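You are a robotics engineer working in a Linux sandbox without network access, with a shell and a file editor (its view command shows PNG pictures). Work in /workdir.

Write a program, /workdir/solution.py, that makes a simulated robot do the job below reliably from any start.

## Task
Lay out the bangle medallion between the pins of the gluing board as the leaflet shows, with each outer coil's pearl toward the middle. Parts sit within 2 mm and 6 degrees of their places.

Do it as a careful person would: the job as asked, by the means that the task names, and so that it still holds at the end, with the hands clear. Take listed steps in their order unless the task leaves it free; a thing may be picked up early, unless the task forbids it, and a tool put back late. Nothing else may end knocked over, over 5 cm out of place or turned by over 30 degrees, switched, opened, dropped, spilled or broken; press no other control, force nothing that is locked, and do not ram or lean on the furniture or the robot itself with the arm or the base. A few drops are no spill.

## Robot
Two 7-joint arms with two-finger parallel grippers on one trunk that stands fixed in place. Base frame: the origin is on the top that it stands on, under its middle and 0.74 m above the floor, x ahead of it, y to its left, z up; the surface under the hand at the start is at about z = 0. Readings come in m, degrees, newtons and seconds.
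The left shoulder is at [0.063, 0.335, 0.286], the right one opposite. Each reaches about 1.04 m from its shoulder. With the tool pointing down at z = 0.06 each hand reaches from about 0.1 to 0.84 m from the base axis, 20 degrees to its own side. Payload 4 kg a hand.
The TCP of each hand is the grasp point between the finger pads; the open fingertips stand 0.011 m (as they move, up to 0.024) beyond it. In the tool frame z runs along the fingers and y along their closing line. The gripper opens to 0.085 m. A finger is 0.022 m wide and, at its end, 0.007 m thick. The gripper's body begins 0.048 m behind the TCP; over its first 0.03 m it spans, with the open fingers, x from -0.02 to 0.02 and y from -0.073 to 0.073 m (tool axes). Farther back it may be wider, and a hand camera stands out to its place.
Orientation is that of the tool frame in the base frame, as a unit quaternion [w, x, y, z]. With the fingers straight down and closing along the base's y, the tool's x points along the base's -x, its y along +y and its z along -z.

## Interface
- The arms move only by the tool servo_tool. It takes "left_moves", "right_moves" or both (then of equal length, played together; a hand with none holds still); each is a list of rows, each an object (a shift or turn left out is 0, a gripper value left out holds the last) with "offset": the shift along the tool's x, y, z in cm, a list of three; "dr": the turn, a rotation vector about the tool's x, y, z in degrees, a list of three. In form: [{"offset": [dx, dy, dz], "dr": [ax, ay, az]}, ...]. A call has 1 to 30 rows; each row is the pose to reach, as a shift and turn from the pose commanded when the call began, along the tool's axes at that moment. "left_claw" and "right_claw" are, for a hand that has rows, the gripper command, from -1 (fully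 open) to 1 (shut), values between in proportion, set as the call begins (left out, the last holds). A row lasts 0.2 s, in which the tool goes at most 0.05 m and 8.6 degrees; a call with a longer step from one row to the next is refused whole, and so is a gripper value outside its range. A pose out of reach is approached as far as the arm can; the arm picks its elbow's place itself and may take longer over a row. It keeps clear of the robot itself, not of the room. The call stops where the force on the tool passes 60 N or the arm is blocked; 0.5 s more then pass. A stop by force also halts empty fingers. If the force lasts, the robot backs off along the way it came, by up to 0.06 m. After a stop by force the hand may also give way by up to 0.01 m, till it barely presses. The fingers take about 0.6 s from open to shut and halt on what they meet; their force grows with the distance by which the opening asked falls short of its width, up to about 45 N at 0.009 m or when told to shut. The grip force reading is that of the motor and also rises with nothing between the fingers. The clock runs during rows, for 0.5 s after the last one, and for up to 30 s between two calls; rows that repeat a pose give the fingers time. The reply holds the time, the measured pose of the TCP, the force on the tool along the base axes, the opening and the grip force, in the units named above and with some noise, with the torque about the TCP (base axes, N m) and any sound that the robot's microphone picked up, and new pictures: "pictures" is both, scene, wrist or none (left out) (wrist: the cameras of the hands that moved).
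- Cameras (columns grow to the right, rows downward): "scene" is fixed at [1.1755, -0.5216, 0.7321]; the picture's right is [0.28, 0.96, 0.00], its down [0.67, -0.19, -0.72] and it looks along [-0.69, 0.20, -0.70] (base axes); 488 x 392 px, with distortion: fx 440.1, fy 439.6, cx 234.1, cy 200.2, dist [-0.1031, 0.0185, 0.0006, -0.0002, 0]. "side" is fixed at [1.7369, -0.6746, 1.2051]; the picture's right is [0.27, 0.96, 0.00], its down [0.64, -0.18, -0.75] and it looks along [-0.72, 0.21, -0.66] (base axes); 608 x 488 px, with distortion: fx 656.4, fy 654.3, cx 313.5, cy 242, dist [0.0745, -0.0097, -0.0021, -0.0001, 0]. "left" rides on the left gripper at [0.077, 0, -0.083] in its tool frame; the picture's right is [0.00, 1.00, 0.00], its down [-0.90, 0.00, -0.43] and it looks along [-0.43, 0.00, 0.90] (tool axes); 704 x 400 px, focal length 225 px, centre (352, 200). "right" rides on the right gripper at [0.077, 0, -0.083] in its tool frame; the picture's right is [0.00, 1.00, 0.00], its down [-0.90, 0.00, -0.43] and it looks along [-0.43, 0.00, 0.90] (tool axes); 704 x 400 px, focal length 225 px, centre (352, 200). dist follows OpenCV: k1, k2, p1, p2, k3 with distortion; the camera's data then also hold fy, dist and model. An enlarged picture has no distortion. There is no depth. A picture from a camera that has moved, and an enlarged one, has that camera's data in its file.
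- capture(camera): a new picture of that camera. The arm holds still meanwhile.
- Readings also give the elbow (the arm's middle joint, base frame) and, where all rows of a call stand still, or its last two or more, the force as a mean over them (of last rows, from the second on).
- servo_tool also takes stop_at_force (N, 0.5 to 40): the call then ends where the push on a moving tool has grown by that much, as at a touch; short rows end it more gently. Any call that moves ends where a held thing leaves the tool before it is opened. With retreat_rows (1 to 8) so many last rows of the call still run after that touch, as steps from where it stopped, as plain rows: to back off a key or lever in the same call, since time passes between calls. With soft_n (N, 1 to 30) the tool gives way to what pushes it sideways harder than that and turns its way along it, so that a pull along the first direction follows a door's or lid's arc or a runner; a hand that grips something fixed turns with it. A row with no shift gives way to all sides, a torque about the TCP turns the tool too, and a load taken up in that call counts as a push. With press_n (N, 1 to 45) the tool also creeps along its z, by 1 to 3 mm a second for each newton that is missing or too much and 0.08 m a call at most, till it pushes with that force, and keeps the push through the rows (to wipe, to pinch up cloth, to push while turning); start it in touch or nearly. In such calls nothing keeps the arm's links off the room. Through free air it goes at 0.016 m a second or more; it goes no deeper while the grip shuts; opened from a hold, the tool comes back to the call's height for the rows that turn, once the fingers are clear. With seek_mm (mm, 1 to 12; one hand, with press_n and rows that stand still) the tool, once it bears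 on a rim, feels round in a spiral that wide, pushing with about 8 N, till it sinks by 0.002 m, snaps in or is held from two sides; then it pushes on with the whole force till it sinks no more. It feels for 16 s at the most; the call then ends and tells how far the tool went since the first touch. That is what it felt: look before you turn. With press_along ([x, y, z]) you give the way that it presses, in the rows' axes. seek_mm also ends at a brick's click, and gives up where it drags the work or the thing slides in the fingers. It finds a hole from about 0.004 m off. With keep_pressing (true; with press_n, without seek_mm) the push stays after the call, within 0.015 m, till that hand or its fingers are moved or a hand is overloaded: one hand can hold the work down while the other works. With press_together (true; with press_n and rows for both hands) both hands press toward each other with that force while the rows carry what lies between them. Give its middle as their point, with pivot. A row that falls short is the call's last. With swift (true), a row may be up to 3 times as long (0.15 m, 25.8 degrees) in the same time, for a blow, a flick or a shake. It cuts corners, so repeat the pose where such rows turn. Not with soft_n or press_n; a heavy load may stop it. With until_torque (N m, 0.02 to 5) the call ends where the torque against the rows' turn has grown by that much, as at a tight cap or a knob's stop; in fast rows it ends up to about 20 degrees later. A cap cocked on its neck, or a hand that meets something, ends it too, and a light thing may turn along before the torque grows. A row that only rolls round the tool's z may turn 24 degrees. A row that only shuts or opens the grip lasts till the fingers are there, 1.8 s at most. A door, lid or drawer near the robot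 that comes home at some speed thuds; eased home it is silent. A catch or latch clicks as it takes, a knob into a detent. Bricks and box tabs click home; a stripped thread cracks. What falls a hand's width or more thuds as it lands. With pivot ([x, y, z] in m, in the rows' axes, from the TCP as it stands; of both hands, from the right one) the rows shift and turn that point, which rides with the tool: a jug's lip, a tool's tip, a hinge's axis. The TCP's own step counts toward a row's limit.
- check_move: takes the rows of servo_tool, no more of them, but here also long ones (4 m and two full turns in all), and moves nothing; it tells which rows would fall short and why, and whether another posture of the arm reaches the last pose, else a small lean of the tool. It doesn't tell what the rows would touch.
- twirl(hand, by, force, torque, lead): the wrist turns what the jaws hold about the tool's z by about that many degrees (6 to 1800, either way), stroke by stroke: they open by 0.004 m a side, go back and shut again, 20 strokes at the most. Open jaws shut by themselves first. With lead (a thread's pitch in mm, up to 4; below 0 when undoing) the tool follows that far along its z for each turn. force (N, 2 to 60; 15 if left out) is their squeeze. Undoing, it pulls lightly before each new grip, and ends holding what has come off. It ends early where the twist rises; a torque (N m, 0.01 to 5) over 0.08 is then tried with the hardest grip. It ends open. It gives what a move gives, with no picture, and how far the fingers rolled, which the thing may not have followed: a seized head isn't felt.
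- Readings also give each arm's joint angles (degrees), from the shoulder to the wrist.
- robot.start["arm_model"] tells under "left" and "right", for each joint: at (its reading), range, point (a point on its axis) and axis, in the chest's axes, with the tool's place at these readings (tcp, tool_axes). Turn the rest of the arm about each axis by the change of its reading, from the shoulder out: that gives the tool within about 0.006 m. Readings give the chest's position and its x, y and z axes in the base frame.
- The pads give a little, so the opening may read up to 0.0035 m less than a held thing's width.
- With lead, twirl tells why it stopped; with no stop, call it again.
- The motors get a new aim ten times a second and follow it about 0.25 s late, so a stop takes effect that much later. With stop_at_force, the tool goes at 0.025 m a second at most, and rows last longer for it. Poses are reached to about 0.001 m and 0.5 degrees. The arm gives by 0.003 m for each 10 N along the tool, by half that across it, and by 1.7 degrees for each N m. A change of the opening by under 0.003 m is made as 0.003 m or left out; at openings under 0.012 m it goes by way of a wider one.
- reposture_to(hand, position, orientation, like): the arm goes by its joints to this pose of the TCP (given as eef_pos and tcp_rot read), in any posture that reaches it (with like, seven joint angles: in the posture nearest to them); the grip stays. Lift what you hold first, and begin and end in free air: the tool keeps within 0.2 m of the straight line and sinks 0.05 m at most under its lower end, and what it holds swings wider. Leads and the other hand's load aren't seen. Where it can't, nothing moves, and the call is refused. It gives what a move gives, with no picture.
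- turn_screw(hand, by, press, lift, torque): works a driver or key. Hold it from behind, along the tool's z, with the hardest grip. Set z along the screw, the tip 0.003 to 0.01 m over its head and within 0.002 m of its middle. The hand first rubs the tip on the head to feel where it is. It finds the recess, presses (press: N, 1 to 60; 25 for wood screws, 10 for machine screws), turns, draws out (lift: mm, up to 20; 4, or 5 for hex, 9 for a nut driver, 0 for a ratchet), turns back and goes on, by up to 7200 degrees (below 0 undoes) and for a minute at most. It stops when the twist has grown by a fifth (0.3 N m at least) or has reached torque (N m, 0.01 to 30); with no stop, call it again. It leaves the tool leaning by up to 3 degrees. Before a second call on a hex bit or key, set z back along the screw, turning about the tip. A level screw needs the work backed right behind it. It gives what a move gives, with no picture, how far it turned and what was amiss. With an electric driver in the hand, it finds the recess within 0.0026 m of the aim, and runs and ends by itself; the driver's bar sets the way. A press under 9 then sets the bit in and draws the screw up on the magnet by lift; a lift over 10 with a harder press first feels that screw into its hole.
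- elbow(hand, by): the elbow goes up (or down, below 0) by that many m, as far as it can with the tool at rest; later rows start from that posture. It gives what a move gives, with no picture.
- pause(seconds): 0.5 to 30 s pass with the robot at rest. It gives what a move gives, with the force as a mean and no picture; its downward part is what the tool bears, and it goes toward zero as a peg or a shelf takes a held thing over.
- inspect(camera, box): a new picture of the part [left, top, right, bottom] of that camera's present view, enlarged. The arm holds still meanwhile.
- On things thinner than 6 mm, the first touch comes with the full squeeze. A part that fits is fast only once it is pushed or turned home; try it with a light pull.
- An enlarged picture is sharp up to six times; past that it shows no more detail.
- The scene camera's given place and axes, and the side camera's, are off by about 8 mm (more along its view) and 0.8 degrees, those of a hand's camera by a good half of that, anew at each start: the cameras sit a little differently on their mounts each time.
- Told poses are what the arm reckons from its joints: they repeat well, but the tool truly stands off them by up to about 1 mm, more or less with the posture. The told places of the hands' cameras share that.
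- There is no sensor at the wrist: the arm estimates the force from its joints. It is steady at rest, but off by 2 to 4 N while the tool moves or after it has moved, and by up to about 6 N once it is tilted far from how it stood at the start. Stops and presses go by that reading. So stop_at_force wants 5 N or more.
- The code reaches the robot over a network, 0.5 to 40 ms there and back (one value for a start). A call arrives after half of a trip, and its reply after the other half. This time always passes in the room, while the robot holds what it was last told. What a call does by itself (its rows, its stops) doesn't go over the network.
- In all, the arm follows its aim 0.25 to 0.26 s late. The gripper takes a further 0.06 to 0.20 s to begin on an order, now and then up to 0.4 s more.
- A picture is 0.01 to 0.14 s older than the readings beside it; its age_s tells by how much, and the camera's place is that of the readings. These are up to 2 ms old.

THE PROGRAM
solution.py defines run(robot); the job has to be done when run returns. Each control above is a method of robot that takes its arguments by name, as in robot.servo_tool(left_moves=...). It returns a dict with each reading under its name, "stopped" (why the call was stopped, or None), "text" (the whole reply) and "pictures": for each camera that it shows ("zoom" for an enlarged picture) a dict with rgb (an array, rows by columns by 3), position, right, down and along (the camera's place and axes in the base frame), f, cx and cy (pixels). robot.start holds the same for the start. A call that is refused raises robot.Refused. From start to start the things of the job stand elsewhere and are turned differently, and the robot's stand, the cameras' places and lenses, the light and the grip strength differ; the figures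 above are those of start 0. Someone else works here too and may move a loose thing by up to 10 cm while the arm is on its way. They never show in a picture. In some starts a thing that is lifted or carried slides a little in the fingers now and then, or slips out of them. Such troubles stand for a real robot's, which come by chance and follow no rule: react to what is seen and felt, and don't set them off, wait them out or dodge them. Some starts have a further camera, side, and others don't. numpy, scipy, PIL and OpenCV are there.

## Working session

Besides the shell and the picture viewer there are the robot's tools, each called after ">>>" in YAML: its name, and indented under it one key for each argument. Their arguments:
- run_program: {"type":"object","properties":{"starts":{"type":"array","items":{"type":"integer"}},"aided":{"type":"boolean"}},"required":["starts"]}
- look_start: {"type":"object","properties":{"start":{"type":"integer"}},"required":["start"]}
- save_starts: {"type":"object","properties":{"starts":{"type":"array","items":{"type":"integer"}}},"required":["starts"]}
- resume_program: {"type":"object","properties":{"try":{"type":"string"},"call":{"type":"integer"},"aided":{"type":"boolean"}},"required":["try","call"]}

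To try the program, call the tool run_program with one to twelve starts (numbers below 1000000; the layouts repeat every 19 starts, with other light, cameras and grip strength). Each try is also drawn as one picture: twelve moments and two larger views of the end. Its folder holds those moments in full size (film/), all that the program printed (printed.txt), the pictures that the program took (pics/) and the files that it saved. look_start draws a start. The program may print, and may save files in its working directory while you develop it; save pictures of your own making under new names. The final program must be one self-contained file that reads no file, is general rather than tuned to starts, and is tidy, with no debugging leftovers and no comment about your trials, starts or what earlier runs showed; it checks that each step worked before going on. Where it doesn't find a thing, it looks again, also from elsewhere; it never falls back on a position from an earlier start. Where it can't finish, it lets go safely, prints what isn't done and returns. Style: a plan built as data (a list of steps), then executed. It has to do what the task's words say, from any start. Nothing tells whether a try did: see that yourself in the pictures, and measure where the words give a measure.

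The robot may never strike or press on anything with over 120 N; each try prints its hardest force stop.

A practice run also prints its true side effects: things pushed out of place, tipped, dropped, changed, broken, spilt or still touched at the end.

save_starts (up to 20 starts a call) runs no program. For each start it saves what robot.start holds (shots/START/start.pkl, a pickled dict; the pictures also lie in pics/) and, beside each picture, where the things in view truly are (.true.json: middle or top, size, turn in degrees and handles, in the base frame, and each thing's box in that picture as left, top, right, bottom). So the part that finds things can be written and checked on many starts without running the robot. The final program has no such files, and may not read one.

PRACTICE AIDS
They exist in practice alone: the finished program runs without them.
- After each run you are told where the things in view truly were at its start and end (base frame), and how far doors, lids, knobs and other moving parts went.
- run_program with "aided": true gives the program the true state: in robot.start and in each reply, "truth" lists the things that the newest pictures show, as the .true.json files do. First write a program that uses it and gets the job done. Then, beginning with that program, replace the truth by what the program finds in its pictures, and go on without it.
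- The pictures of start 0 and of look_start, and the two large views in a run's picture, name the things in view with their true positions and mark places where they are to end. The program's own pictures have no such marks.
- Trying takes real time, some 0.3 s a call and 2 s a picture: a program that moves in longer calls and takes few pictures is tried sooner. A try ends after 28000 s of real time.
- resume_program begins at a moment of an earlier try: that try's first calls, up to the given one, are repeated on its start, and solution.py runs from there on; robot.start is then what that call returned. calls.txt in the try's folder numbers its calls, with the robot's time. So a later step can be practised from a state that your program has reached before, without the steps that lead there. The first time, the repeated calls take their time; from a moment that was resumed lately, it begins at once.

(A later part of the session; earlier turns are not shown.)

```bash
cd /workdir; cat src/40_board.py src/45_parts.py
```

```text
# ---------------------------------------------------------------- the board

# The board's frame lies in the middle of its top, with x toward the post.
BOARD_HEIGHT = 18.0
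BOARD_HALF = np.array([130.0, 80.0])
CREAM = np.array([0.12, 0.05, -0.17])    # its log colour, less the brightness
SLOT_ANGLES = np.arange(8) * 45.0
SLOTS = 49.1 * toward(SLOT_ANGLES)
POST = np.array([88.93, 0, 0])
NEST = np.array([-85.6, 0, 0])
THICK_PINS = 38.5 * toward(SLOT_ANGLES + 22.5)
THIN_PINS = np.vstack([63.95 * toward(SLOT_ANGLES + 9.75), 63.95 * toward(SLOT_ANGLES - 9.75),
                       NEST + 21.45 * toward(np.array([70, 110, 180, 250, 290.0]))])
# Rows of x, y, radius and height.
PINS = np.array([(*pin[:2], *size) for pins, size in (
    (THICK_PINS, (4.2, 10.5)), (THICK_PINS, (3.2, 13)), (THIN_PINS, (1.6, 5.5)), ([POST], (16, 5.5))) for pin in pins])
PRINTED_CIRCLES = [(np.zeros(3), 33.4), (POST, 23.9), (NEST, 19.9), *((slot, 14.9) for slot in SLOTS)]


def board_curves(view, board, taken):
    """The printed circles and the post's foot but for the seats taken, and the edges seen against the table."""
    def free(centre):
        return all(apart(pose(centre), seat) > 5 for seat in taken)

    curves = [circle(radius, int(2.2 * radius), centre, contrast=0.06, ground=(0.12, 0.58))
              for centre, radius in PRINTED_CIRCLES if free(centre)]
    eye = origin(inverse(board) @ view.camera)
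    if free(POST):
        facing = bearing(eye - POST) + np.linspace(-80, 80, 24)
        curves.append(Curve(POST + 16 * toward(facing), toward(facing + 90), BROWN, 0.2, 1, blur=0.4))
    for quarter in range(4):
        outward, along = toward(90.0 * quarter), toward(90.0 * quarter + 90)
        distance, half = np.roll(BOARD_HALF, quarter)
        if eye @ outward < distance - 5:
            points = distance * outward + np.outer(np.arange(8 - half, half - 7, 4), along)
            curves.append(Curve(points, np.tile(along, (len(points), 1)), WARM, 0.08, 1, -0.35, (-0.3, 0.58), 0.8))
    return curves


def likeness(samples, pattern):
    samples = samples - samples.mean(-1, keepdims=True)
    return samples @ unit(pattern - pattern.mean()) / (length(samples) + 1e-3)


def spot_board(view, around, half, step):
    """How well the best place for the board matches the view (1 at best), and that rough pose."""
    chart = Chart(view, level([*around[:2], BOARD_HEIGHT]), half, step)
    spots = lattice(np.arange(-146, 147, 4), np.arange(-94, 95, 4), [0])
    inside = (np.abs(spots[:, :2]) < BOARD_HALF).all(1)
    brown = (length(spots - POST) < 16) | (length(spots[:, None] - THICK_PINS).min(1) < 4.5)
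    warm, bright, dusky = chart.tone(WARM), chart.tone(BRIGHT), chart.tone(BROWN)
    yaws = np.arange(0, 360, step)
    offsets = apply(about(Z, yaws), spots - POST)[..., :2] / step
    best = (0.0, chart.frame)
    for cell in chart.peaks(chart.band(dusky, 0, 13) - chart.band(dusky, 21, 30), 15, 0.2)[:20]:
        scores = (likeness(chart.read(warm, cell + offsets), inside + 1.5 * brown)
                  - likeness(chart.read(bright, cell + offsets[:, inside]), 1.0 * brown[inside])) / 2
        if scores.max() > best[0]:
            best = (scores.max(), chart.frame_at(cell, yaws[scores.argmax()]) @ pose(-POST))
    return best


def refit_board(view, guess, taken=()):
    """The board's pose in a view, from a guess that may be off by a finger's width."""
    curves, shifts = board_curves(view, guess, taken), lattice([-8, 0, 8], [-8, 0, 8], [0])
    return max((fit([view], curves, start, (10, 8, 1.5, 5), (5, 3, 2, 1.2, 0.8)) for start in guess @ pose(shifts)),
               key=lambda found: found.count)


def solve_mount(sightings):
    """The camera's mount and the board's pose that best agree with pairs of (told camera, board in camera)."""
    marks = lattice([-60, 60], [-40, 40], [0])
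    first = sightings[0][0] @ sightings[0][1]

    def unpack(values):
        return pose(values[:3], values[3:6]), level(values[6:9], values[9])

    def misses(values):
        mount, board = unpack(values)
        seen = [apply(told @ mount @ board_seen, marks) - apply(board, marks) for told, board_seen in sightings]
        return np.concatenate([np.ravel(seen), values[:3] / 8, values[3:6], [values[8] - BOARD_HEIGHT]])

    answer = optimize.least_squares(misses, [0] * 6 + [*origin(first), yaw_of(first)], loss="soft_l1")
    return unpack(answer.x)


# ---------------------------------------------------------------- the parts

# A part's frame lies in the middle of its foot; a coil's x points to its pearl.
# The groove between a coil's turns: its radius at every 6 degrees.
GROOVE = np.array([
    937, 962, 990, 1012, 1019, 1033, 1059, 1078, 1087, 1096, 1105, 1119, 1127, 1130, 1132, 1132, 1141, 1145, 1135,
    1131, 1132, 1131, 1123, 1114, 1107, 1094, 1084, 1075, 1066, 1061, 1054, 1044, 1036, 1037, 1039, 1038, 1040,
    1046, 1060, 1075, 1075, 1068, 1070, 1074, 1080, 1084, 1084, 1080, 1078, 1082, 1092, 1098, 1087, 1084, 1088,
    1103, 1116, 1118, 1126, 1137, 1153, 1181, 1192, 1204, 1219, 1234, 1240, 1246, 1258, 1269, 1287, 1285, 1291,
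    1302, 1307, 1308, 1318, 1325, 1324, 1315, 1311, 1312, 1315, 1304, 1294, 1289, 1279, 1273, 1278, 1262, 1255,
    1248, 1250, 1242, 1238, 1240, 1246, 1259, 1260, 1258, 1258, 1263, 1268, 1267, 1261, 1262, 1261, 1263, 1260,
    1257, 1254, 1249, 1256, 1268, 1269, 1271, 1285, 1299, 1317, 1324, 1344, 1368, 1385, 1423]) / 100
GROOVE_ANGLES = -86.6 + 6.0 * np.arange(len(GROOVE))
GROOVE_HEIGHT = 9.8
GROOVE_POINTS = GROOVE[:, None] * toward(GROOVE_ANGLES) + GROOVE_HEIGHT * Z
# Ways in which a fallen coil may lie on other things.
TUMBLES = np.array([pose(height * Z) for height in (5, 10)] + [
    pose((2 + lean / 4) * Z, lean * toward(float(way))) for lean in (12, 24, 36, 48) for way in range(0, 360, 720 // lean)])
BANGLE_BORE = 30.5
REST_HEIGHT = 16.0
STAND_HEIGHT = 12.0


@dataclass(frozen=True, eq=False)
class Mark:
    """How a part shows from above: a ring whose tone is higher than in the rings beside it."""
    tone: tuple
    ring: tuple
    beside: tuple       # the last of these lies outside the part
    contrast: float
    warm: tuple         # the range of the ring's own colour
    pink: tuple
    height: float


@dataclass(frozen=True, eq=False)
class Kind:
    name: str
    body: tuple         # pairs of radius and height
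    levels: tuple       # the heights at which it may lie, likeliest first
    mark: Mark
    curves: list
    width: float        # between the pads
    waist: float        # the height at which the pads take it
    bite: float         # how far inside the pads' edges that point should lie
    lowest: float       # how low the fingertips may go
    graze: float = 0.0  # how far they may press into what it lies on
    force: float = 12   # the least with which the pads should press
    share: float = 0.3  # of its curves, what has to be seen
    reaches: tuple = (3, 1.5, 0.8, 0.6)
    slant: float = 3    # the angle from above at which it is best measured
    ball: bool = False
    elusive: bool = False   # easily mistaken from afar and easily knocked, so it is sought before the work begins

    @property
    def radius(self):
        return self.body[0][0]


@dataclass(eq=False)
class Part:
    kind: Kind
    frame: np.ndarray
    traced: bool = False    # whether its place is known from more than a survey


def tube(radius, height, girth, tone, contrast):
    return [circle(radius, 90, height * Z, tone=tone, contrast=contrast, side=side, swell=side * girth)
            for side in (1, -1)]


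def ball(radius, height, tone, contrast):
    return [circle(0, 72, height * Z, tone=tone, contrast=contrast, side=1, swell=radius)]


CENTRE = Kind(
    "centre piece", ((33.5, 1.2), (15, 11)), (0, BOARD_HEIGHT),
    Mark(PINK, (19, 31), ((0, 13), (36, 42)), 0.3, (0, 0.5), (0.55, 1.2), 1),
    [circle(33.15, 120, 0.6 * Z, tone=PINK, contrast=0.2, side=1, swell=0.4)],
    width=29.5, waist=8, bite=4.5, lowest=2.5)
COIL = Kind(
    "coil", ((15, 10),), (0, BOARD_HEIGHT),
    Mark(BROWN, (9, 14), ((19, 25),), 0.2, (0.4, 1.1), (-0.5, -0.1), 7),
    [Curve(GROOVE_POINTS, unit(np.gradient(GROOVE_POINTS, axis=0)))],
    width=29.5, waist=9, bite=4, lowest=1, share=0.72, reaches=(0.8, 0.6, 0.5))
BANGLE = Kind(
    "bangle", ((33.5, 3),), (REST_HEIGHT, 0, BOARD_HEIGHT + 10),
    Mark(GREEN, (30.5, 33.5), ((26, 29), (35, 38)), 0.1, (-1.5, 0.4), (-4, -0.15), 1.5),
    tube(31.95, 1.5, 1.25, GREEN, 0.25),
    width=66.8, waist=1.5, bite=3.3, lowest=-4, graze=2.3, share=0.45, reaches=(3, 1.6, 1.2), slant=25)
PEARL = Kind(
    "pearl", ((4.5, 9),), (STAND_HEIGHT, 0, BOARD_HEIGHT),
    Mark(BRIGHT, (0, 3), ((5.5, 8.5),), 0.1, (0, 0.5), (-0.25, 0.15), 4.5),
    ball(4.45, 4.5, None, 0.15),
    width=8.8, waist=4.5, bite=1.8, lowest=2.5, share=0.45, reaches=(2, 1, 0.6), ball=True, elusive=True)
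RING = Kind(
    "hanging ring", ((24, 7),), (0, BOARD_HEIGHT),
    Mark(WARM, (17.5, 23.5), ((10, 15), (26, 31)), 0.3, (1, 2.5), (-0.9, 0.3), 3.5),
    tube(20.5, 3.5, 3.5, WARM, 0.2),
    width=48, waist=3.5, bite=2.5, lowest=0.8)
POMPOM = Kind(
    "pompom", ((22, 40),), (0, BOARD_HEIGHT),
    Mark(RED, (0, 19), ((27, 35),), 0.8, (1, 3), (1, 3), 17),
    ball(21.5, 15.5, RED, 0.3),
    width=38, waist=17, bite=8, lowest=5, force=5, reaches=(6, 5, 5), ball=True)


def spot(view, kind, around, half, step=1.0):
    """Where the view shows the kind's mark near a level frame: pairs of (score, frame), best first."""
    mark = kind.mark
    chart = Chart(view, raised(around, mark.height), half, step)
    tone = chart.tone(mark.tone)
    score = chart.band(tone, *mark.ring) - np.max([chart.band(tone, *ring) for ring in mark.beside], 0)
    colours, whole = chart.band(chart.logs, *mark.ring), chart.band(chart.seen, *mark.ring)
    spokes = toward(np.arange(48) * 7.5)[:, :2] / step
    found = []
    for cell in chart.peaks(score, 12, mark.contrast):
        warm, pink = colours[tuple(cell)] @ WARM, colours[tuple(cell)] @ PINK
        if whole[tuple(cell)] > 0.8 and mark.warm[0] < warm < mark.warm[1] and mark.pink[0] < pink < mark.pink[1]:
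            ring, outside = (chart.read(tone, cell + np.multiply.outer(np.linspace(*radii, 5), spokes)).mean(0)
                             for radii in (mark.ring, mark.beside[-1]))
            weakest = (ring - outside).reshape(8, -1).mean(1).min()
            found.append(((score[tuple(cell)] + 2 * weakest) / 3, raised(chart.frame_at(cell), -mark.height)))
    return sorted(found, key=lambda pair: -pair[0])


def align_groove(view, guess, doubt):
    """The coil's pose near the guess at which its groove lies on the darkest lines."""
    chart = Chart(view, guess @ pose(GROOVE_HEIGHT * Z), 15 + doubt, 0.25)
    bright = chart.tone(BRIGHT)
    lines = np.clip(cv2.GaussianBlur(bright, (0, 0), 3) - cv2.GaussianBlur(bright, (0, 0), 0.7), -0.2, 0.2)
    reach, best = int(15 / chart.step), (-np.inf, guess)
    for yaw in range(0, 360, 8):
        pattern = np.zeros((2 * reach + 1,) * 2, np.float32)
        pattern[tuple(np.rint(apply(about(Z, yaw), GROOVE_POINTS)[:, :2] / chart.step).astype(int).T + reach)] = 1
        _, score, _, (column, row) = cv2.minMaxLoc(cv2.matchTemplate(lines, pattern, cv2.TM_CCORR))
        if score > best[0]:
            best = (score, chart.frame_at((row + reach, column + reach), yaw) @ pose(-GROOVE_HEIGHT * Z))
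    return best[1]


def groove_turn(view, frame):
    """How far a coil is turned from the frame, told by the ends and the bends of its groove."""
    def bends(unwound):
        blurs = [ndimage.gaussian_filter(unwound, (1, width), mode=("wrap", "nearest")) for width in (1.5, 6)]
        lines = np.clip(blurs[0] - blurs[1], -0.25, 0.25)
        return np.fft.rfft(lines - ndimage.gaussian_filter1d(lines, 7, axis=0, mode="wrap"), axis=0)

    radii, angles = np.arange(7, 16, 0.1), np.arange(GROOVE_ANGLES[0] - 3, GROOVE_ANGLES[-1] + 4).astype(int)
    pattern = np.zeros((360, len(radii)))
    np.add.at(pattern, angles % 360, -0.6 * np.exp(-5 * (radii - np.interp(angles, GROOVE_ANGLES, GROOVE)[:, None]) ** 2))
    points = apply(frame, toward(np.arange(360.0))[:, None] * radii[:, None] + GROOVE_HEIGHT * Z)
    seen = np.nan_to_num(view.colours(points) @ BRIGHT)
    return wrapped(np.fft.irfft((bends(seen) * bends(pattern).conj()).sum(1), 1440).argmax() / 4)


def locate(view, kind, guess, doubt=4.0):
    """The part's pose within the doubt of the guess, or None if the view doesn't show it there."""
    def refine(start, lean):
        return fit([view], kind.curves, start, (3, 0.1 if kind.ball else 3, lean, 0.01), kind.reaches)

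    if kind is COIL:
        starts = [align_groove(view, guess, doubt)]
    else:
        ticks = np.linspace(-doubt, doubt, 2 * round(doubt / kind.reaches[0] / 1.5) + 1) * (doubt > 0.75 * kind.reaches[0])
        starts = guess @ pose(lattice(ticks, ticks, [0]))
    lean = 0.01 if kind.ball else 8
    found = max((refine(start, lean) for start in starts), key=lambda one: one.count)
    plain = refine(pose(origin(found.frame - guess)) @ guess @ about(Z, yaw_of(inverse(guess) @ found.frame)), 0.01)
    if plain.count > 0.9 * found.count:
        found, lean = plain, 0.01
    for _ in range(3 if kind is COIL else 0):
        found = refine(found.frame @ about(Z, groove_turn(view, found.frame)), lean)
    middle = origin(found.frame @ pose(kind.waist * Z))
    facing = unit(origin(view.camera) - middle) @ found.frame[:3, 2]
    needed = kind.share * (np.clip(facing / 0.8, 0.8, 1) ** 1.5 if kind is COIL else 1)
    if kind is PEARL and np.median(view.colours(middle + lattice([-2, 0, 2], [-2, 0, 2], [0])[None]) @ RED) > 0.18:
        return None
    return found if found.share > needed and found.count > 15 else None
```

```bash
cd /workdir; cat src/50_arm.py src/60_ground.py src/70_plan.py
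```

```text
# ---------------------------------------------------------------- the arm

WIDEST = 85.0
PAD_HALF = 11.0
LENS = np.array([77.0, 0, -83])      # the camera's place in the tool frame
WRIST = np.array([0, 0, -309.5])
WRIST_RANGE = (251.0, 722.0)         # from the shoulder
TWIST_RANGE = (30.0, 322.0)          # heading less the arm's bearing; the last joint's stops lie outside it
PICTURE = np.array([704, 400])
LOOK_HEIGHT = 330.0                  # above all that stands on the table
SQUEEZES = (3.0, 6.5)                # how far the opening asked falls short of a width: at first, and for a weak grip


def tool_pose(position, heading, tilt=0.0):
    """Fingers down and the camera looking toward the heading; a tilt above 0 swings the fingers that way."""
    return level(position, heading) @ about(Y, 180 - np.asarray(tilt, float))


def heading_of(tool):
    return bearing(tool[..., :2, 1]) - 90


def fingertip(opening):
    """How far the fingertips stand beyond the TCP; they swing on links 57 mm long."""
    return np.sqrt(57.15 ** 2 - (opening / 2 - 5.3) ** 2) - 32.4


class Arm:
    def __init__(self, robot, side):
        self.robot, self.side, self.reply = robot, side, robot.start
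        self.creep = []         # the camera's told places since that reply; they show how the arm has crept
        shoulder = np.array(robot.start["arm_model"][side]["point"][1])
        self.shoulder = 1000 * (shoulder + robot.start["chest position"])
        self.mount, self.cast = np.eye(4), 0.0
        self.aim = self.tool    # the commanded pose, drawn a little toward the measured one after each move
        self.trail = []         # the last poses that the tool has passed
        self.home = None        # the reply at an easy posture high over the board
        self.squeeze = SQUEEZES[0]

    def reading(self, name):
        return np.array(self.reply[f"{self.side}_{name}"], float)

    @property
    def tool(self):
        turn = Rotation.from_quat(np.roll(self.reading("tcp_rot"), -1)).as_rotvec(degrees=True)
        return pose(1000 * self.reading("eef_pos") + (self.creep[-1] - self.creep[0] if self.creep else 0), turn)

    @property
    def opening(self):
        return 1000 * float(self.reading("opening"))

    @property
    def holds(self):
        return self.reading("gripper_force") > 2

    def wrist_of(self, tool):
        return origin(tool @ pose(WRIST)) - self.shoulder

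    def twist_of(self, tool):
        return (heading_of(tool) - bearing(self.wrist_of(tool))) % 360

    def spans(self, tool):
        wrist = self.wrist_of(tool)
        return (length(wrist) > WRIST_RANGE[0]) & (length(wrist) < WRIST_RANGE[1]) & (length(wrist[..., :2]) > 200)

    def strain(self, tool):
        """How awkward the poses are for the arm; infinite for those out of its reach."""
        twist, stretch = self.twist_of(tool), length(self.wrist_of(tool))
        cost = (((twist - 180) / 110) ** 6 + (lean_of(tool) / 12) ** 2
                + np.maximum(WRIST_RANGE[0] + 37 - stretch, 0) / 6 + np.maximum(stretch - WRIST_RANGE[1] + 30, 0) / 6)
        return np.where(self.spans(tool) & (twist > TWIST_RANGE[0]) & (twist < TWIST_RANGE[1]), cost, np.inf)

    def path(self, start, goal, pace):
        """Poses in a line from start to goal, turning the way round that the last joint allows."""
        swing = self.twist_of(goal) - self.twist_of(start) + wrapped(
            bearing(self.wrist_of(goal)) - bearing(self.wrist_of(start)))
        leans = [inverse(level(origin(end), heading_of(end))) @ end for end in (start, goal)]
        shift, bend = origin(goal - start), turn_of(inverse(leans[0]) @ leans[1])
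        count = int(max(length(shift) / pace, (abs(swing) + length(bend)) / 8)) + 1
        share = np.arange(1, count + 1) / count
        return (level(origin(start) + np.outer(share, shift), heading_of(start) + share * swing)
                @ leans[0] @ pose(turn=np.outer(share, bend)))

    def rows(self, poses):
        steps = inverse(self.aim) @ poses
        return {f"{self.side}_moves": [{"offset": (offset / 10).tolist(), "dr": turn.tolist()}
                                       for offset, turn in zip(origin(steps), turn_of(steps))]}

    def follow(self, poses, opening=None, **options):
        """Run through the poses; False if something stopped the arm."""
        if opening is not None:
            options[f"{self.side}_claw"] = float(np.clip(1 - 2 * opening / WIDEST, -1, 1))
        for part in np.array_split(poses, len(poses) // 24 + 1):
            self.reply, self.creep = self.robot.servo_tool(**self.rows(part), **options), []
            passed = part[:length(origin(part - self.tool)).argmin() + 1]
            self.trail = [*self.trail, *passed][-5:]
            error = inverse(part[-1]) @ self.tool
            if self.reply["stopped"] or length(origin(error)) > 6:
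                self.aim = self.tool
                return False
            self.aim = part[-1] @ pose(0.35 * origin(error), 0.35 * turn_of(error))
        return True

    def move(self, goal, pace=40.0, **options):
        if not self.follow(self.path(self.aim, goal, pace), **options):
            raise Setback(f"the arm stopped short ({self.reply['stopped'] or 'out of reach'})")

    def lift(self, height):
        if origin(self.tool)[2] < height - 2:
            self.move(raised(self.tool, height - origin(self.tool)[2]), pace=15)

    def park(self):
        self.lift(LOOK_HEIGHT)
        out = (origin(self.tool) - self.shoulder) * [1, 1, 0]
        self.move(pose(290 * unit(out) - out) @ self.tool)

    def straighten(self):
        """If the wrist has bent over to its other side, where it can't turn as planned, go up and back to home."""
        if self.reading("joint angles")[5] > 0:
            return
        for _ in range(10):
            if origin(self.tool)[2] < LOOK_HEIGHT - 20:
                self.follow(self.path(self.aim, raised(self.aim, LOOK_HEIGHT - origin(self.aim)[2]), 15))
        self.lift(LOOK_HEIGHT - 20)
        position, orientation, like = (self.home[f"{self.side}_{name}"] for name in ("eef_pos", "tcp_rot", "joint angles"))
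        self.reply = self.robot.reposture_to(hand=self.side, position=position, orientation=orientation, like=like)
        self.creep = []
        self.aim = self.tool

    def lower(self, goal):
        """Go gently to a pose below; False if the hand met something on the way."""
        if origin(self.tool - goal)[2] > 20:
            self.move(raised(goal, 16), pace=15)
        if self.follow(self.path(self.aim, goal, 4), stop_at_force=7):
            self.settle(goal)
        return length(origin(self.tool - goal)) < 2

    def settle(self, goal):
        """Work off the small error that a move leaves, as long as nothing pushes back; whether the tool is near."""
        for _ in range(6):
            error = origin(self.tool - goal)
            if (length(error[:2]) < 0.45 and abs(error[2]) < 0.7) or length(self.reading("wrist_force")) > 7:
                break
            self.move(goal)
        return apart(self.tool, goal) < 0.8

    def set_opening(self, opening):
        self.follow(np.array([self.aim] * 4), opening)

    def grasp(self, width, force):
        """Shut the fingers on a thing of that width, and further if they press with less than that force."""
        self.set_opening(width - self.squeeze)
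        if self.reading("gripper_force") < force:
            self.set_opening(width - SQUEEZES[1])
            if self.holds:
                self.squeeze = SQUEEZES[1]

    def look(self, centre=None, radius=0.0):
        """A picture, enlarged to show a ball about the centre if one is given. Its place is reckoned from the tool's."""
        if centre is None:
            picture = self.robot.capture(camera=self.side)["pictures"][self.side]
        else:
            seen = origin(inverse(self.tool @ pose(LENS, -25.5 * Y) @ about(Z, 90) @ self.mount) @ pose(centre))
            scale = 224.6 / max(seen[2], 20)
            half = PICTURE / 2 / np.clip(PICTURE[1] / 2 / (scale * radius), 1, 6)
            middle = np.clip(PICTURE / 2 + scale * seen[:2], half, PICTURE - half)
            box = [int(round(edge)) for edge in (*(middle - half), *(middle + half))]
            picture = self.robot.inspect(camera=self.side, box=box)["pictures"]["zoom"]
        self.creep.append(1000 * np.array(picture["position"]))
        return View({**picture, "position": origin(self.tool @ pose(LENS)) / 1000}, self.mount, self.cast)

    def viewpoint(self, target, distance, heading, tilt=0.0, ahead=0.0):
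        """The tool pose whose camera has the target at that distance, that many degrees ahead of the fingers' way."""
        sight = origin(about(Y, -np.asarray(ahead, float)) @ pose(np.multiply.outer(distance, Z)))
        return tool_pose(target, heading, tilt) @ pose(-LENS - sight)


# ---------------------------------------------------------------- obstacles

LEAFLET_SIZE = (193.0, 420.0, 265.0)    # depth, width and height as it stands
LEAFLET_PRINT = 400.0                   # the width of what is printed on it
LEAFLET_SLOPE = np.tan(np.radians(60))
WORK_HALF = 450.0                       # parts are sought this far from the board


class Relief:
    """A height map of what stands about a centre, each thing widened by a margin."""
    HALF = 650

    def __init__(self, centre, margin):
        self.corner, self.margin = np.asarray(centre)[:2] - self.HALF, margin
        self.heights = np.zeros((2 * self.HALF, 2 * self.HALF), np.float32)

    def add(self, frame, reach, height):
        """Raise the map to height(x, y), a function of the frame's coordinates, within reach of its origin."""
        middle = origin(frame)[:2] - self.corner
        low, high = (np.clip(middle + sign * (reach + self.margin + 2), 0, 2 * self.HALF).astype(int) for sign in (-1, 1))
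        local = apply(inverse(level(origin(frame), yaw_of(frame))),
                      lattice(np.arange(low[0], high[0]), np.arange(low[1], high[1]), [0]) + [*self.corner, 0])
        window = self.heights[low[0]:high[0], low[1]:high[1]]
        np.maximum(window, height(local[:, 0], local[:, 1]).reshape(window.shape), out=window)

    def add_post(self, frame, radius, height):
        self.add(frame, radius, lambda x, y: (np.hypot(x, y) < radius + self.margin) * (origin(frame)[2] + height))

    def add_block(self, frame, half, height):
        self.add(frame, np.hypot(*half), lambda x, y: (origin(frame)[2] + height) * (
            (np.abs(x) < half[0] + self.margin) & (np.abs(y) < half[1] + self.margin)))

    def add_leaflet(self, front, doubt):
        depth, width, height = LEAFLET_SIZE
        ahead, reach = 2 + 5 * self.margin, width / 2 + (3 + doubt / 2) * self.margin
        self.add(front, np.hypot(depth + ahead, reach), lambda x, y: np.clip(
            (ahead - x) * LEAFLET_SLOPE, 0, height + ahead) * ((x > -depth - ahead) & (np.abs(y) < reach)))

    def gap(self, frames, points):
        """For each frame, the least height of its points over the map."""
        placed = apply(frames, points)
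        cells = np.clip(np.rint(placed[..., :2] - self.corner).astype(int), 0, 2 * self.HALF - 1)
        return (placed[..., 2] - self.heights[cells[..., 0], cells[..., 1]]).min(-1)


def box_skin(spacing, *spans):
    points = lattice(*(np.linspace(low, high, int((high - low) / spacing) + 2) for low, high in spans))
    return points[((points == points.min(0)) | (points == points.max(0))).any(1)]


HAND_BODY = np.vstack([
    box_skin(22, (30, 100), (-20, 20), (-118, -77)), box_skin(22, (30, 78), (-50, 50), (-165, -130)),
    box_skin(22, (-60, -30), (-25, 25), (-130, -80)),
    *(45 * toward(np.arange(0, 360, 30.0)) + depth * Z for depth in range(-340, -70, 22))])


def hand_skin(closed, opened):
    """Points on the hand, in the tool frame, that cover its fingers from one opening to the other."""
    tip, pad = fingertip(closed), (-PAD_HALF, PAD_HALF)
    finger = np.vstack([box_skin(3, pad, (closed / 2, opened / 2 + 7), (tip - 7, tip)),
                        box_skin(5, pad, (closed / 2, opened / 2 + 7), (-20, tip - 10)),
                        box_skin(4, (-8, 8), (opened / 2 + 10, opened / 2 + 13.5), (-20, tip - 7)),
                        box_skin(14, (-14, 14), (closed / 2, opened / 2 + 24), (-40, -20)),
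                        box_skin(20, (-20, 20), (closed / 2, opened / 2 + 33), (-60, -40)),
                        box_skin(20, (-20, 20), (0, min(opened / 2 + 43, 73)), (-100, -60))])
    return np.vstack([finger, finger * [1, -1, 1], HAND_BODY])


def stereo_points(first, second):
    """The places of the features that two views share."""
    finder = cv2.SIFT_create(contrastThreshold=0.02)
    features = [finder.detectAndCompute(cv2.cvtColor(view.rgb, cv2.COLOR_RGB2GRAY), None) for view in (first, second)]
    if min(len(keys) for keys, _ in features) < 2:
        return np.zeros((0, 3))
    pairs = np.array([(*features[0][0][best.queryIdx].pt, *features[1][0][best.trainIdx].pt)
                      for best, other in cv2.BFMatcher().knnMatch(features[0][1], features[1][1], 2)
                      if best.distance < 0.8 * other.distance]).reshape(-1, 4)
    rays, other_rays, base = first.rays(pairs[:, :2]), second.rays(pairs[:, 2:]), origin(second.camera - first.camera)
    normals = np.cross(rays, other_rays)
    ranges = (np.cross(base, other_rays) * normals).sum(1) / (length(normals) ** 2 + 1e-12)
    agree = np.abs((unit(np.cross(base, rays)) * other_rays).sum(1)) < 0.005
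    return (origin(first.camera) + ranges[:, None] * rays)[agree & (ranges > 100) & (ranges < 800)]


def find_leaflet(points):
    """The frame of the middle of the leaning sheet's foot, x pointing out of it, and its doubt sideways; or None."""
    points = points[(points[:, 2] > 25) & (points[:, 2] < LEAFLET_SIZE[2])]
    if len(points) < 25:
        return None
    yaws = np.arange(0, 360, 0.5)
    fronts = toward(yaws) @ points.T + points[:, 2] / LEAFLET_SLOPE
    support = np.array([(np.abs(row - row[:, None]) < 5).sum(1) for row in fronts])
    best, example = np.unravel_index(support.argmax(), support.shape)
    on_sheet = np.abs(fronts[best] - fronts[best, example]) < 7
    along = points[on_sheet] @ toward(yaws[best] + 90)
    along = along[np.abs(along - np.median(along)) < 0.75 * LEAFLET_SIZE[1]]
    if len(along) < 25:
        return None
    middle = [np.median(fronts[best, on_sheet]), (along.max() + along.min()) / 2, 0]
    return about(Z, yaws[best]) @ pose(middle), max(LEAFLET_PRINT - np.ptp(along), 0) / 2


def find_rest(view, bangle):
    """The frame of the dark bar under a bangle, x along it; None if it lies on none."""
    frames = lattice(np.arange(-90, 90, 2), np.arange(-20, 21, 2))
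    frames = level([*origin(bangle)[:2], 0], frames[:, 0]) @ pose(np.outer(frames[:, 1], Y))
    left, bar, right = (
        np.nan_to_num(view.colours(apply(frames, lattice(np.arange(-39, 40, 6), across, [7]))) @ BRIGHT,
                      nan=5).mean(1) for across in ((27, 30, 36), (-23, -20, 0, 20, 23), (-27, -30, -36)))
    contrast = (left + right) / 2 - bar - np.abs(left - right) / 4
    return frames[contrast.argmax()] if contrast.max() > 0.35 else None


# ---------------------------------------------------------------- the plan

@dataclass(frozen=True, eq=False)
class Step:
    name: str
    kind: Kind
    seat: np.ndarray    # in the board's frame
    play: float             # how far it may be seen to lie beside its seat
    rise: float = 2.0       # and how far over or under it
    keyed: bool = False     # whether its turn matters
    pinched: bool = False   # whether it is centred with the fingers once it is down
    covered: bool = False   # whether later parts hide it


DISC = CENTRE.body[0][1]
BANGLE_ROOM = 0.4       # the coils go this far outward, so that the bangles pass them freely
PLAN = [
    Step("centre piece", CENTRE, pose(), play=1.0, covered=True),
    *(Step(f"coil {n + 1}", COIL, level(SLOTS[n], SLOT_ANGLES[n] + 180) @ pose(-BANGLE_ROOM * X), play=1.0, keyed=True)
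      for n in range(8)),
    *(Step(f"bangle {n + 1}", BANGLE, pose((DISC + 3 * n) * Z), play=1.8, rise=1.2, covered=n < 2) for n in range(3)),
    Step("pearl", PEARL, pose(DISC * Z), play=1.9),
    Step("hanging ring", RING, pose(POST), play=1.6),
    Step("pompom", POMPOM, pose(NEST), play=1.8, pinched=True),
]
LENIENCE = 0.6          # added to those limits once a step has had its strict tries
ATTEMPTS = 10
CARRY_HEIGHT = 48.0     # of the fingertips or of the foot of what they hold
APPROACHES = ((13.0, 0), (5.0, 10))    # the opening beyond the part's width as the fingers come, and its cost
RELEASE_ROOM = 4.0      # the same as they go
LONGEST_DROP = 20.0
MARGINS = (0.6, 2.0, 5.0)   # the room about the fingers: needed, good and ample
```

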